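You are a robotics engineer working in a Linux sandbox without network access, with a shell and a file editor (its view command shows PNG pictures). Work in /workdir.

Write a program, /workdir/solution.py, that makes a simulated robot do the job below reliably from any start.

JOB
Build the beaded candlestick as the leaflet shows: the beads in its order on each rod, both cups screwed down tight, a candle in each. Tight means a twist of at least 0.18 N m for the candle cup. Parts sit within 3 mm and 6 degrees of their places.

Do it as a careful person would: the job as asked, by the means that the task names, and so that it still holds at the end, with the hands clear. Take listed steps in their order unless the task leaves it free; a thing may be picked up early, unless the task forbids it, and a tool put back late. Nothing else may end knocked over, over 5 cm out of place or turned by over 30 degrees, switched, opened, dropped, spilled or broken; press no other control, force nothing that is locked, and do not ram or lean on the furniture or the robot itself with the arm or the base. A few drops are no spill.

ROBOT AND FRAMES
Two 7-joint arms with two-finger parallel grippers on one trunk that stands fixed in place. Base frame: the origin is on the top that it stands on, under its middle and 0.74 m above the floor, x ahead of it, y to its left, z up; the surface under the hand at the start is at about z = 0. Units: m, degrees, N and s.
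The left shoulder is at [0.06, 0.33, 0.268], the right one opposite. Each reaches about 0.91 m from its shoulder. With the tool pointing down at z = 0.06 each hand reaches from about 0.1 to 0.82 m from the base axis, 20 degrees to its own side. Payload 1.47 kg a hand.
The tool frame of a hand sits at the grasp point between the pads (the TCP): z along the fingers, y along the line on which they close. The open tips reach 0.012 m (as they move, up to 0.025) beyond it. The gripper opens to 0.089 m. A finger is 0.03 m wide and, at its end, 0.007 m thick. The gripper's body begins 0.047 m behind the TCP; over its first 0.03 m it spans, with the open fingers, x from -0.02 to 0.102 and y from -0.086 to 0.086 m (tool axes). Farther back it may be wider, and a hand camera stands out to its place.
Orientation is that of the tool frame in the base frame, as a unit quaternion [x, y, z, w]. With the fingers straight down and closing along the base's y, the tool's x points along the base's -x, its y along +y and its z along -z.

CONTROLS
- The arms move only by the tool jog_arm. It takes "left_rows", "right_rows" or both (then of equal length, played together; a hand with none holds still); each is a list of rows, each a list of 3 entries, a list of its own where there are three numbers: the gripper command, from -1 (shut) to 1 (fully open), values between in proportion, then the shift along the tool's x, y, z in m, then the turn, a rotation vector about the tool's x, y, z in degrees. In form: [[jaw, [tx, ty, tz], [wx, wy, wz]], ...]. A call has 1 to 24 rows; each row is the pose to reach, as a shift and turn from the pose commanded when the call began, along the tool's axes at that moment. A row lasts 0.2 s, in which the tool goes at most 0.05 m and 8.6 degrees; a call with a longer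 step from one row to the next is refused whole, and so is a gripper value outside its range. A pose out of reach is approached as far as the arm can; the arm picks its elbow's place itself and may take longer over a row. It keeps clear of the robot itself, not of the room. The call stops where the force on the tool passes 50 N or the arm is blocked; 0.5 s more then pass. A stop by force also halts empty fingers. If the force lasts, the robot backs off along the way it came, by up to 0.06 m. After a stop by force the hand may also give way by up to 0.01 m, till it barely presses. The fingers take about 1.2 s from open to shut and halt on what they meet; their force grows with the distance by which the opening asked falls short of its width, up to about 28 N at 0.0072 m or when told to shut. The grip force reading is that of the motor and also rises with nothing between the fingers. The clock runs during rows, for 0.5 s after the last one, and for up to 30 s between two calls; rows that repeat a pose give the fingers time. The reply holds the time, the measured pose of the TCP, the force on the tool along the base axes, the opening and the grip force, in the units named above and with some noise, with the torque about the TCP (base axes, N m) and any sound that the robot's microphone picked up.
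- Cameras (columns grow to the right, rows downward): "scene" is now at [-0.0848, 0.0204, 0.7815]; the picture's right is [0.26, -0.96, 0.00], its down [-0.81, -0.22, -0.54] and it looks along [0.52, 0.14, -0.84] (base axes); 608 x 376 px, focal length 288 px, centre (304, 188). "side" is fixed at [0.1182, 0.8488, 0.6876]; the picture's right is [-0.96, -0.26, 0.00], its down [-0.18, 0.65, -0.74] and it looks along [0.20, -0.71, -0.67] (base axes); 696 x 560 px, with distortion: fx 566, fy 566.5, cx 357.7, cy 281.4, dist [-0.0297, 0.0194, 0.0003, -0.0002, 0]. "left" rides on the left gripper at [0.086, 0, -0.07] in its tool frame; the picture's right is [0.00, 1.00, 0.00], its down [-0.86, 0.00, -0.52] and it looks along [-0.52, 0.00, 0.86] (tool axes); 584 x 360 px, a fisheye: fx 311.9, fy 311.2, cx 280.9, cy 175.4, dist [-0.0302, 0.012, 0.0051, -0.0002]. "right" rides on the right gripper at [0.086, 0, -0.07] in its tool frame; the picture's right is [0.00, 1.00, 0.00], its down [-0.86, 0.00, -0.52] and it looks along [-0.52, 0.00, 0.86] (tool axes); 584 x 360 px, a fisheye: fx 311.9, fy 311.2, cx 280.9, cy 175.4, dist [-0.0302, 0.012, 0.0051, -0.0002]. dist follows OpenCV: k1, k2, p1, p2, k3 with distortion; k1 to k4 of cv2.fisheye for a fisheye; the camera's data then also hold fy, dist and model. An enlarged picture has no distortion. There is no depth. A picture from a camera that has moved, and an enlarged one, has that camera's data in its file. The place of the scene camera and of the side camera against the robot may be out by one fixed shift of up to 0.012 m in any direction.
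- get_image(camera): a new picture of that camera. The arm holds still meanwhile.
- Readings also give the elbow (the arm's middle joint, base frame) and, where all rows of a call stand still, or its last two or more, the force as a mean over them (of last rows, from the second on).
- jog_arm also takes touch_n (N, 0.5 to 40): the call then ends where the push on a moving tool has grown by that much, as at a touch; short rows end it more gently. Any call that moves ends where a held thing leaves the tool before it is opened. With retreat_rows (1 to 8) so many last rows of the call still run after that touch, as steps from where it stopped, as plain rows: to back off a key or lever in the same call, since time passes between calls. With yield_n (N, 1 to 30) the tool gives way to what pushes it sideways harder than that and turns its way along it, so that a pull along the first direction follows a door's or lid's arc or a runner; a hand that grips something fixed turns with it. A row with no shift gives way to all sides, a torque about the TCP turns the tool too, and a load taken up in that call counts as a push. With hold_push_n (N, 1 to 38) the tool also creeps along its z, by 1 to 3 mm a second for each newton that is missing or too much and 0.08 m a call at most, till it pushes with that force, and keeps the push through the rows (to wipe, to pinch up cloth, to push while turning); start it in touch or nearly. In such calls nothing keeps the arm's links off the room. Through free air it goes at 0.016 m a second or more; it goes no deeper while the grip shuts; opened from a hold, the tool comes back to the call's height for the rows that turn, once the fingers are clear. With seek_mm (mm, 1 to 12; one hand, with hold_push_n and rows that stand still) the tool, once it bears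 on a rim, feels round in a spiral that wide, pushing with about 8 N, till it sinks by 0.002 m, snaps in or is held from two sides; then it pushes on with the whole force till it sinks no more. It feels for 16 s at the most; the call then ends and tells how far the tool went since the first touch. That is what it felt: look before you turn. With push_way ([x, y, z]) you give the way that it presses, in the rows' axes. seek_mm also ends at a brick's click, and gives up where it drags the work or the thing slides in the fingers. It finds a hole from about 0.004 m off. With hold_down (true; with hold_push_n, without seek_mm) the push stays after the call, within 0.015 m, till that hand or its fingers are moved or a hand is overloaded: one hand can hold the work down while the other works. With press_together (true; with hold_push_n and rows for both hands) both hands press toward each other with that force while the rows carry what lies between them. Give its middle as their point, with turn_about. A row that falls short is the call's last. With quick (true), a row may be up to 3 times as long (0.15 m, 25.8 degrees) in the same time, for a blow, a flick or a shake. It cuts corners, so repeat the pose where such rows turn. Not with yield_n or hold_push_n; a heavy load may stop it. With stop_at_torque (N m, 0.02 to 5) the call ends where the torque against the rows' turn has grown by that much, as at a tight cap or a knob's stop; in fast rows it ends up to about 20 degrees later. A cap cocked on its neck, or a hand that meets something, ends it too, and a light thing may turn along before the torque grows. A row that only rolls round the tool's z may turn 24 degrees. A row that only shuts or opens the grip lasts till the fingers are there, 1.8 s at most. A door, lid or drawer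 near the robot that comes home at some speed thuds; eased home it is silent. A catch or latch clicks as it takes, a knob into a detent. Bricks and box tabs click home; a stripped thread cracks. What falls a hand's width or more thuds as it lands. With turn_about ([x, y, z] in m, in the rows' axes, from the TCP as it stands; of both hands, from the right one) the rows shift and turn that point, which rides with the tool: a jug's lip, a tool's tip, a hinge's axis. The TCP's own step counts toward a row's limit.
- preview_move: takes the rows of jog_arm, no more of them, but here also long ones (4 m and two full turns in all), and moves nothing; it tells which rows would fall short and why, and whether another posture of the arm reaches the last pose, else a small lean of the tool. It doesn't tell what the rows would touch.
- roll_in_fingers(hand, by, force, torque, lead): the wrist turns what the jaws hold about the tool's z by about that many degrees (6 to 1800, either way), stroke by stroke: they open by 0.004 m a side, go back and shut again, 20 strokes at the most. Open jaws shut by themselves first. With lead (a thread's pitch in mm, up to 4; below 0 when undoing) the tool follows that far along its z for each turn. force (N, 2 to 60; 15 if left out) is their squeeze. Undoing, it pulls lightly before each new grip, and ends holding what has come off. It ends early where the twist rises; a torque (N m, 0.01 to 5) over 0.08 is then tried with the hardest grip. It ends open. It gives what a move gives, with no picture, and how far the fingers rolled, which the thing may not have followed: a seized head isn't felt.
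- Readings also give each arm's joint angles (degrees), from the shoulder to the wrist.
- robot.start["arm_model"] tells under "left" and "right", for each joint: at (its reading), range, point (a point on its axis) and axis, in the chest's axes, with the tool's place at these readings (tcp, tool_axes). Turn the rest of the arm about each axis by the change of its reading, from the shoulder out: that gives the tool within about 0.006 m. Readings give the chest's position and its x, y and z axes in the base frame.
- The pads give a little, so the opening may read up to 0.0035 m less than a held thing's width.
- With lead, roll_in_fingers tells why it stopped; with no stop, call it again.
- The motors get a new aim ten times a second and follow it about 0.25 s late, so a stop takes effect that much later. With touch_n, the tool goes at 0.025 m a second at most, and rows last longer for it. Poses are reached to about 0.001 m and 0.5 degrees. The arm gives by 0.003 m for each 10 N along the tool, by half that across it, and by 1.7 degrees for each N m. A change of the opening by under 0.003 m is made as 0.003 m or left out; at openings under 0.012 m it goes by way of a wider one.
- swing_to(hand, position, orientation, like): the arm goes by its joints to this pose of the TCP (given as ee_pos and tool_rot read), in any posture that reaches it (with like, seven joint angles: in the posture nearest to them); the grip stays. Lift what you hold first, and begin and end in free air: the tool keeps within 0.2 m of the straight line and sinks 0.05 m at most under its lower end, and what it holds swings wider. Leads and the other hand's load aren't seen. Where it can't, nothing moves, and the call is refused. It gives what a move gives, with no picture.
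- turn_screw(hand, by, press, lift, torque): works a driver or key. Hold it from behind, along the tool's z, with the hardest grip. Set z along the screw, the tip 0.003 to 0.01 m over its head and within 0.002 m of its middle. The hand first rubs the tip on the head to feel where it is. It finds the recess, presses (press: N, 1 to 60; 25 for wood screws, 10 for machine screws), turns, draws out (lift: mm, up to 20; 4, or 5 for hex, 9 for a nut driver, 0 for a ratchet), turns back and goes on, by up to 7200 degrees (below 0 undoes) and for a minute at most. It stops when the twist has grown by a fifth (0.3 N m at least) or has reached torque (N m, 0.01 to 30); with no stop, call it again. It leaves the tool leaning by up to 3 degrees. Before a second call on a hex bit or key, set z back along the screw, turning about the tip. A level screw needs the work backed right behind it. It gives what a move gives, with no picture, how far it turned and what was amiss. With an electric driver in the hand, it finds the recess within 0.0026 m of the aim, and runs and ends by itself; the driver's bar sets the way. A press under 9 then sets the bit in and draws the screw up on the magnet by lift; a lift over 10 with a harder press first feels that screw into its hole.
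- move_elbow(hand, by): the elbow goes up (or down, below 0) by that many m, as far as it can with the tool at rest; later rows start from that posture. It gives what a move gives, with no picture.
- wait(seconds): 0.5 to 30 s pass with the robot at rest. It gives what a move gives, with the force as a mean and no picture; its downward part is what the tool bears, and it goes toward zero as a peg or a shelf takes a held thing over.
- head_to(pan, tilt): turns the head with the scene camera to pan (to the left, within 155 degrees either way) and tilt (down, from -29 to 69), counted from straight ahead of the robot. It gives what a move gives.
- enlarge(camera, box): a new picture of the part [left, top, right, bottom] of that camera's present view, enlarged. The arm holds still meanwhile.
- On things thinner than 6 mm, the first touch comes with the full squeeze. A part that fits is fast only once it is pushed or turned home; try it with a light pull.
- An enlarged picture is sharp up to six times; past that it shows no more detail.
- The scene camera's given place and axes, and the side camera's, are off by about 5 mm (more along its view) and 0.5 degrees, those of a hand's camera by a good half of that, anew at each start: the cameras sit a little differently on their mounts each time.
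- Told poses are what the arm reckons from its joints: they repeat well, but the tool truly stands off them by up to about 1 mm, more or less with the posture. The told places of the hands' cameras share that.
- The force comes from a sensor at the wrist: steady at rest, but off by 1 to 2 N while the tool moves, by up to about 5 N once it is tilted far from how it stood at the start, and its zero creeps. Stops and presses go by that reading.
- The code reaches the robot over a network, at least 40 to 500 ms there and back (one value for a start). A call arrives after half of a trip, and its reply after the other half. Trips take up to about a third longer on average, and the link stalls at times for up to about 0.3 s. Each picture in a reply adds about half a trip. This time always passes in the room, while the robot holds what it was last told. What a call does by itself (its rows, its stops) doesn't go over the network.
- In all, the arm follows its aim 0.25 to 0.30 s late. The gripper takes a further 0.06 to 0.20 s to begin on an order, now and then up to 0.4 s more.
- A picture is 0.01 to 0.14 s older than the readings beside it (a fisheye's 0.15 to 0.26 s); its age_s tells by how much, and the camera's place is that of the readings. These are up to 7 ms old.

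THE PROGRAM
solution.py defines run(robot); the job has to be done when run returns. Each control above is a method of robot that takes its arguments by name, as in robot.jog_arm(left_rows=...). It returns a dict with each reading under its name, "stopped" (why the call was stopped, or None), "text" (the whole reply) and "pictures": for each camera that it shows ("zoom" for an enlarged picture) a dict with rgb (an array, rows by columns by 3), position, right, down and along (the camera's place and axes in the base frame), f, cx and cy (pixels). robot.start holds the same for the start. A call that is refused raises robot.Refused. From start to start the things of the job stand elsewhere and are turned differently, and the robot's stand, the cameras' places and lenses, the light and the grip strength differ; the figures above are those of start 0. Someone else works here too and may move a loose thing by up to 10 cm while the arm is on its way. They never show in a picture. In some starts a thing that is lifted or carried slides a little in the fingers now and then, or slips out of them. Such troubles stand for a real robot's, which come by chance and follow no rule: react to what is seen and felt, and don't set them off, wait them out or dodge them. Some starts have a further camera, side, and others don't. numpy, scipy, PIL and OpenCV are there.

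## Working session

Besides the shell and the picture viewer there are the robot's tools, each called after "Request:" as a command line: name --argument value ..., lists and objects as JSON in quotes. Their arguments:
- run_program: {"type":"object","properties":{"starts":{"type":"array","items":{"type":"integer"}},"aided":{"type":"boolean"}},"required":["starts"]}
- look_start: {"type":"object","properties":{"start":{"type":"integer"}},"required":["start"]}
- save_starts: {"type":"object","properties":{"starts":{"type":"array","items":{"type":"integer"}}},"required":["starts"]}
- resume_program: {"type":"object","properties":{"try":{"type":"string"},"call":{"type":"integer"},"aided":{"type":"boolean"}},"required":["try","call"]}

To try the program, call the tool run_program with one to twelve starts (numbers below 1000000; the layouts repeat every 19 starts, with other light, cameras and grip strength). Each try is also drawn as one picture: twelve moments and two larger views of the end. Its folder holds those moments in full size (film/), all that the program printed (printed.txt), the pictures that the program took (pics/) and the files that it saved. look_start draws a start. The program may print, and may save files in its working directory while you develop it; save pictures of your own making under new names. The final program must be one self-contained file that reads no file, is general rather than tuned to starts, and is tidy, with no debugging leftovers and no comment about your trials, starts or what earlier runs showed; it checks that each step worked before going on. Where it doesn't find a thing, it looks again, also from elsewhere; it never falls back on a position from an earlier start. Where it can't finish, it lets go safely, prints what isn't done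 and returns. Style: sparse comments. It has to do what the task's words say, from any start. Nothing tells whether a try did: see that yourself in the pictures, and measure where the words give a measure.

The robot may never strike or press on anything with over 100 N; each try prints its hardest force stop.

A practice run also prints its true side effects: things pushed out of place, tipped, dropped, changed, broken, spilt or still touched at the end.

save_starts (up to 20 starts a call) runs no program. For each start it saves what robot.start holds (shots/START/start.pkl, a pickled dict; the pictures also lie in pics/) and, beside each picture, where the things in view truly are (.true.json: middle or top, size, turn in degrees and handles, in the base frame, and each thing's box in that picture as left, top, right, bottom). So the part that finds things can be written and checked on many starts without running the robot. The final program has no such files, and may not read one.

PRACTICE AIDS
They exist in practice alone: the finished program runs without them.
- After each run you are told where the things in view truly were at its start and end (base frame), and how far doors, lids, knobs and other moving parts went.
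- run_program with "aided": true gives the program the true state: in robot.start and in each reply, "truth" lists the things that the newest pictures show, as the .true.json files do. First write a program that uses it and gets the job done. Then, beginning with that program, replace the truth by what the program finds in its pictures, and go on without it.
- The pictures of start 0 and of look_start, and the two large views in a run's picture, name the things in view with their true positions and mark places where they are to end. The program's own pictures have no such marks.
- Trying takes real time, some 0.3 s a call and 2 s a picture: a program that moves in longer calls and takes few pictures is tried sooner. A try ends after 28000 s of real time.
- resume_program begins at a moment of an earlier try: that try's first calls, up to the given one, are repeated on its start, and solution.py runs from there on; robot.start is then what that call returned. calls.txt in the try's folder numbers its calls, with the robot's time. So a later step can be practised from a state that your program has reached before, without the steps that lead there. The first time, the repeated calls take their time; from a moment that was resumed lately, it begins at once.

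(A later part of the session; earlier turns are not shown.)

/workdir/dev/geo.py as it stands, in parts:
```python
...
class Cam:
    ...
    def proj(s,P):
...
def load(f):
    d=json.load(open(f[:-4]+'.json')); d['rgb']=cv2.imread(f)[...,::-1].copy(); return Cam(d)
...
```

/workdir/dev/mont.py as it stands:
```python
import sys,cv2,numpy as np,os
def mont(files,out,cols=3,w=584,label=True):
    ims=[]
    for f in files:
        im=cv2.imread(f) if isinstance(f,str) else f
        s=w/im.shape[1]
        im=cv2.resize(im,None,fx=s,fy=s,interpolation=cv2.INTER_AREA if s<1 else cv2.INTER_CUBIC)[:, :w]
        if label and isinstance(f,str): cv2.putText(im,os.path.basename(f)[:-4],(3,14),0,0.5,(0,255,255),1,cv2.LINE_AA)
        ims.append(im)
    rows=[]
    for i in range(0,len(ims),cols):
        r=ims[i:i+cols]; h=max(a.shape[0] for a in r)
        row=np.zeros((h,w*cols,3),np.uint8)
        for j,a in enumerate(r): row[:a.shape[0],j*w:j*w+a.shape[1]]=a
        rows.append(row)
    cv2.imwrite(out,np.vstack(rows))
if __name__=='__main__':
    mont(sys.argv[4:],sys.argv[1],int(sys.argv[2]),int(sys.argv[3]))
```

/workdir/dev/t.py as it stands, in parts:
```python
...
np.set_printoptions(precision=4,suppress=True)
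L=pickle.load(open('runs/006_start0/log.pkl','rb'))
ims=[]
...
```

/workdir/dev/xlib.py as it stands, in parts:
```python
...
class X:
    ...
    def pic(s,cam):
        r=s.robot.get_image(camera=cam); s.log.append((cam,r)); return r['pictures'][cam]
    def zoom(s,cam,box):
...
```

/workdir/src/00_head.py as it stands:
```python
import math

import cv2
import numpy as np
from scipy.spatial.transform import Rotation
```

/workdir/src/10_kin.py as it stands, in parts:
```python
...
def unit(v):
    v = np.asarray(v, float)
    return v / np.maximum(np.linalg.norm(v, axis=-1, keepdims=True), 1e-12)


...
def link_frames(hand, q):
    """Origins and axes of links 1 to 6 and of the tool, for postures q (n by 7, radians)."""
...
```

View /workdir/view/a.png

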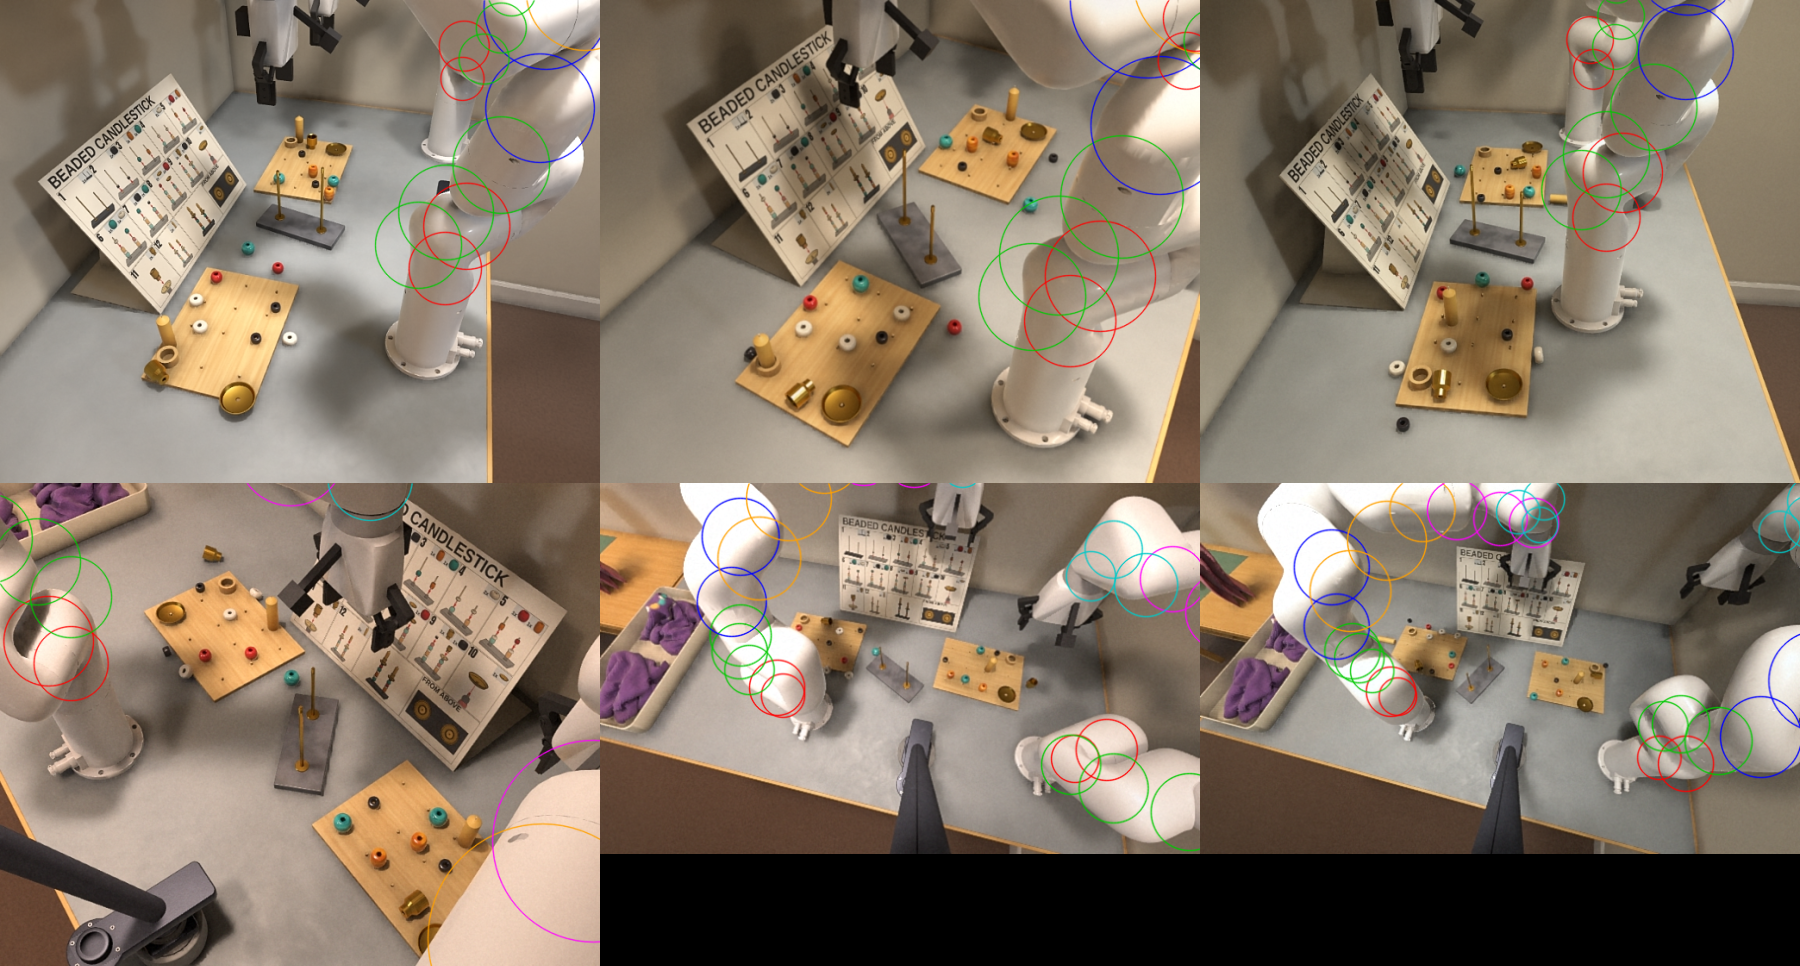

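View /workdir/view/b.png

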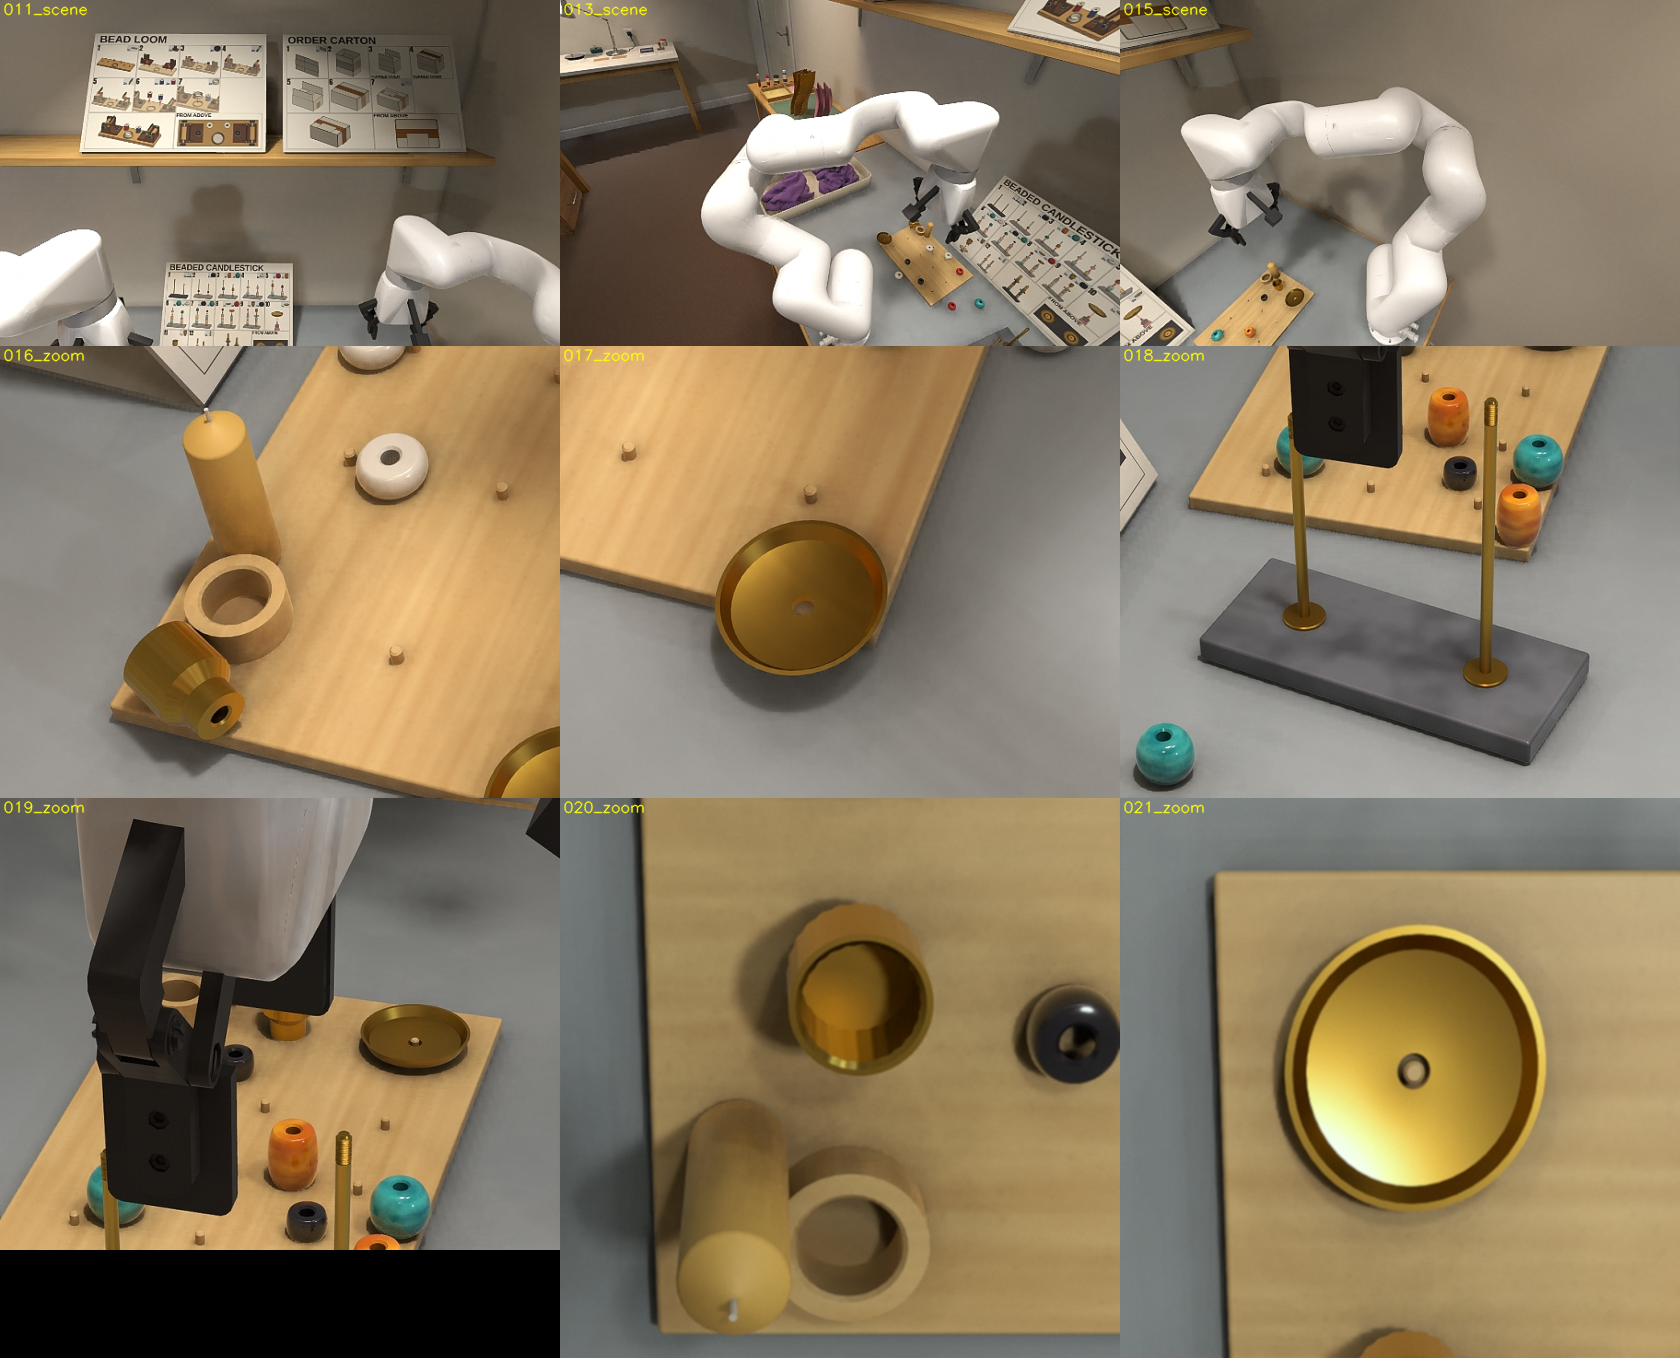

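```bash
cd /workdir; sed -i "s/s.log.append((cam,r))/s.log.append((cam,{**s.r,**r}))/" dev/xlib.py; cat src/00_head.py src/10_kin.py dev/xlib.py dev/e.py | grep -v "print(h,'want'" > solution.py
```

```text
(no output)
```

Request:
run_program --starts '[0]'

```text
start 0: the program ran to its end; ended at 46 s after 34 calls; force stops 0; side effects: none; picture: runs/007_start0/film.png
truly, at the start (base frame, m): candlestick base middle [0.345, 0.081, 0.086], turned -11.0 degrees; spacer bead middle [0.335, 0.394, 0.015], turned -90.0 degrees; round bead middle [0.31, -0.084, 0.021], turned 176.0 degrees; disc bead middle [0.282, 0.374, 0.006], turned -123.0 degrees; barrel bead middle [0.308, -0.03, 0.023], turned -108.0 degrees; disc bead middle [0.47, 0.341, 0.015], turned 117.0 degrees; round bead middle [0.438, -0.062, 0.021], turned 83.0 degrees; small bead middle [0.455, 0.28, 0.019], turned -90.0 degrees; spacer bead middle [0.418, -0.193, 0.015], turned -84.0 degrees; drip dish middle [0.324, 0.508, 0.014], turned -54.0 degrees; beeswax candle middle [0.471, 0.442, 0.047], turned -79.0 degrees; spacer bead middle [0.324, 0.32, 0.015], turned 2.0 degrees; barrel bead middle [0.367, -0.11, 0.023], turned 93.0 degrees; disc bead middle [0.437, 0.396, 0.015], turned 20.0 degrees; small bead middle [0.352, 0.218, 0.01], turned 21.0 degrees; round bead middle [0.428, 0.182, 0.012], turned 80.0 degrees
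truly, at the end (base frame, m): candlestick base middle [0.345, 0.081, 0.086], turned -11.0 degrees; spacer bead middle [0.335, 0.394, 0.015], turned -90.0 degrees; round bead middle [0.31, -0.084, 0.021], turned 176.0 degrees; disc bead middle [0.282, 0.374, 0.006], turned -123.0 degrees; barrel bead middle [0.308, -0.03, 0.023], turned -108.0 degrees; disc bead middle [0.47, 0.341, 0.015], turned 117.0 degrees; round bead middle [0.438, -0.062, 0.021], turned 83.0 degrees; small bead middle [0.455, 0.28, 0.019], turned -90.0 degrees; spacer bead middle [0.418, -0.193, 0.015], turned -84.0 degrees; drip dish middle [0.324, 0.508, 0.014], turned -54.0 degrees; beeswax candle middle [0.471, 0.442, 0.047], turned -79.0 degrees; spacer bead middle [0.324, 0.32, 0.015], turned 2.0 degrees; barrel bead middle [0.367, -0.11, 0.023], turned 93.0 degrees; disc bead middle [0.437, 0.396, 0.015], turned 20.0 degrees; small bead middle [0.352, 0.218, 0.01], turned 21.0 degrees; round bead middle [0.428, 0.182, 0.012], turned 80.0 degrees
```

```bash
cd /workdir; sed -i 's/006_start0/007_start0/' dev/t.py; python3 dev/t.py && echo ok
```

```text
ok
```

View /workdir/view/a.png

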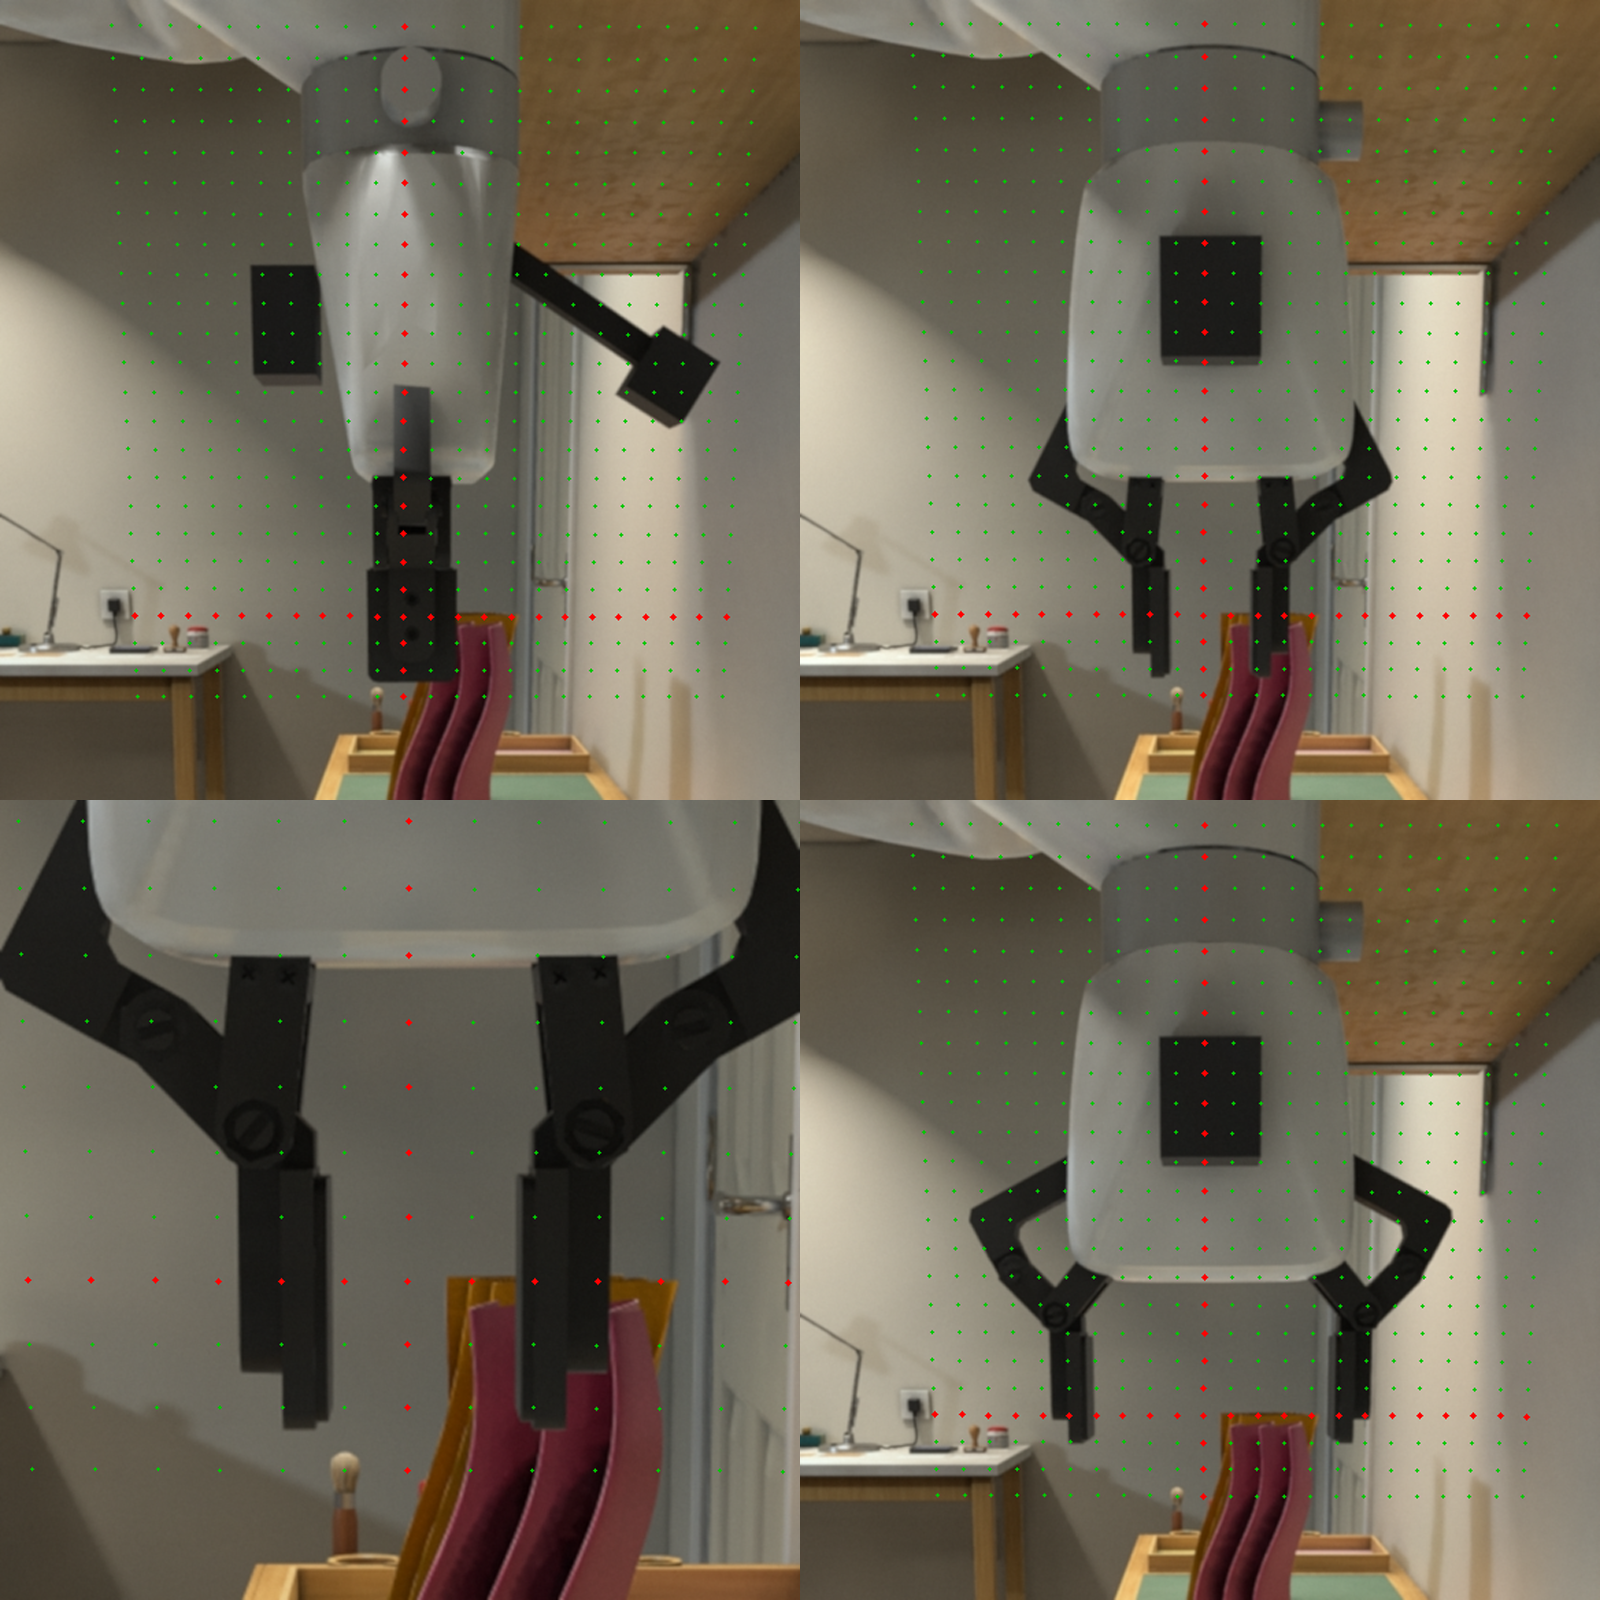

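View /workdir/view/b.png

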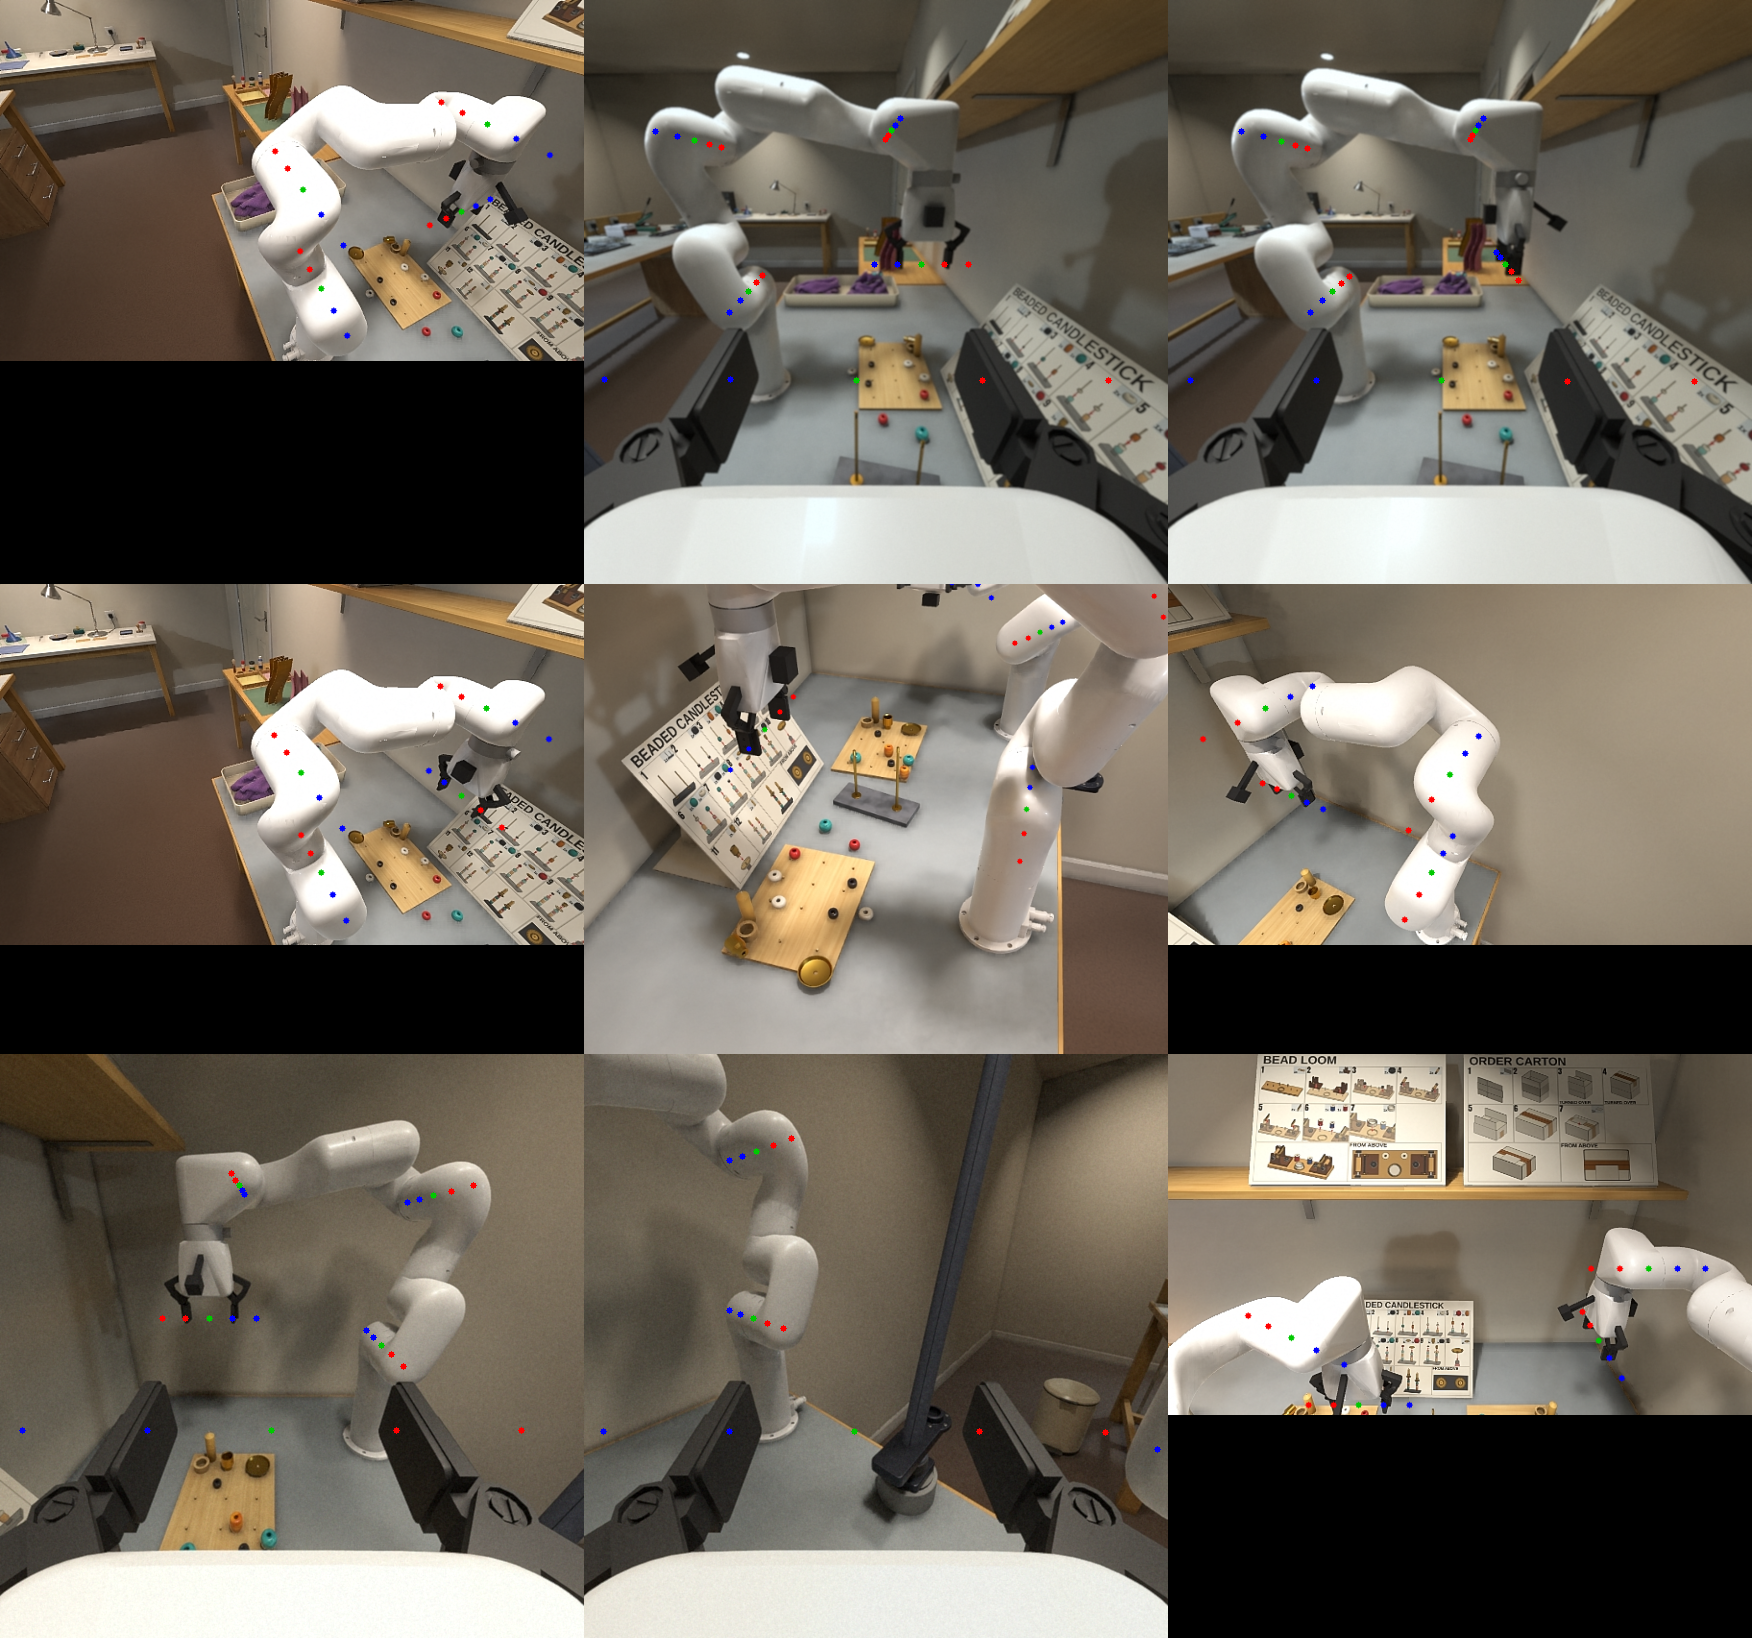

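```bash
cd /workdir
cat > dev/t.py <<'E'
import sys,pickle; sys.path.insert(0,'dev')
from geo import *
from mont import mont
exec(open('src/00_head.py').read()); exec(open('src/10_kin.py').read())
np.set_printoptions(precision=4,suppress=True)
L=pickle.load(open('runs/007_start0/log.pkl','rb'))
C=[Cam(list(r['pictures'].values())[0]) for cn,r in L]
def ray(c,u,v): return unit(np.array([(u-c.cx)/c.f,(v-c.cy)/c.f,1])@c.R)
def tri(*a):
    A=np.zeros((3,3));b=np.zeros(3)
    for c,u,v in a:
        d=ray(c,u,v);M=np.eye(3)-np.outer(d,d);A+=M;b+=M@c.p
    return np.linalg.solve(A,b)
def onz(c,u,v,z=0): d=ray(c,u,v); return c.p+d*(z-c.p[2])/d[2]
s=608/584
print('shelf corner',tri((C[11],186,95),(C[13],(1688-1168)*s,145*s)))
c0=load('start0/pics/000_scene.png'); c1=load('runs/003_start0/pics/004_zoom.png'); c2=load('runs/003_start0/pics/005_zoom.png')
print('leaf TL',tri((c1,150,126),(c2,96,271)),'TR',tri((c1,453,162),(c2,418,13)),'BR',tri((c1,421,371),(c2,598,285)),'BL',onz(c1,143,327,0.003))
cs=load('shots/1/pics/000_side.png')
print('post foot',onz(C[12],905-584,1511-1054), 'wall',onz(c2,569,55))
SPH=[(0,0,0,-0.07,.05),(0,0,0,0,.052),
(1,0,0.08,0,.05),(1,0,0.085,0.06,.05),(1,0,0.045,0.11,.052),(1,0,0,0.14,.05),
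(2,-0.0525,0,-0.10,.048),(2,-0.035,0.04,-0.06,.05),(2,0,0.05,0,.05),(2,0,0,0,.046),
(3,0,-0.05,0,.046),(3,-0.04,-0.06,0.02,.045),(3,-0.0775,-0.03,0.06,.046),(3,-0.0775,0,0.11,.045),(3,-0.0775,0,0.17,.045),
(4,0,0,-0.13,.043),(4,0,-0.04,-0.09,.04),(4,0,-0.065,-0.045,.04),(4,0,-0.06,0,.042),
(5,0,0,0,.042),(5,-0.076,0,-0.01,.044),(5,-0.076,0,0.045,.04),(5,-0.035,0,0.02,.04)]
O,R=link_frames('right',np.radians([55.7,-33.6,-14.9,130,-3,63.5,-173.4])); print('min y',min((O[k][0]+R[k][0]@[x,y,z])[1]-r for k,x,y,z,r in SPH))
ims=[]
for k in (0,1,10,11,12,13):
    cn,r=L[k]; c=C[k]; im=c.rgb[...,::-1].copy()
    def sph(P,rr,col):
        d=P-c.p; n=np.linalg.norm(d); d/=n
        if d@c.R[2]<0.45 or n<0.2: return
        a=unit(np.cross(d,[0.1,0.2,1])); b=np.cross(d,a); t=np.linspace(0,6.28,30)[:,None]
        u=c.proj(P-d*rr*rr/n+rr*np.sqrt(1-rr*rr/n/n)*(a*np.cos(t)+b*np.sin(t))); cv2.polylines(im,[u.astype(np.int32)],True,col,1,cv2.LINE_AA)
    for h in('left','right'):
        if cn==h: continue
        O,R=link_frames(h,np.radians(r[h+'_joint angles']))
        for i,x,y,z,rr in SPH: sph(O[i][0]+R[i][0]@[x,y*(1 if h=='right' else -1),z],rr,[(0,0,255),(0,200,0),(255,0,0),(0,160,255),(255,0,255),(200,200,0)][i])
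    if k==12:
        for P,rr in (([0,0,0.035],.055),([0.02,0,0.1],.03),([-0.09,0,0.1],.03),([-0.015,0,0.15],.025),([-0.04,0,0.35],.025),([-0.06,0,0.5],.025)): sph(np.array(P),rr,(0,255,255))
    ims.append(im[:380] if k in(0,1,10) else im[:470])
mont(ims,'view/b.png',3,584)
E
python3 dev/t.py
```

```text
shelf corner [ 0.4841 -0.4599  0.6659]
leaf TL [0.6693 0.3755 0.2644] TR [ 0.6632 -0.0408  0.2605] BR [ 0.5171 -0.0378 -0.0027] BL [0.5187 0.3796 0.003 ]
post foot [ 0.0332  0.0226 -0.    ] wall [ 0.7413 -0.517   0.    ]
min y -0.5187198926011518
```

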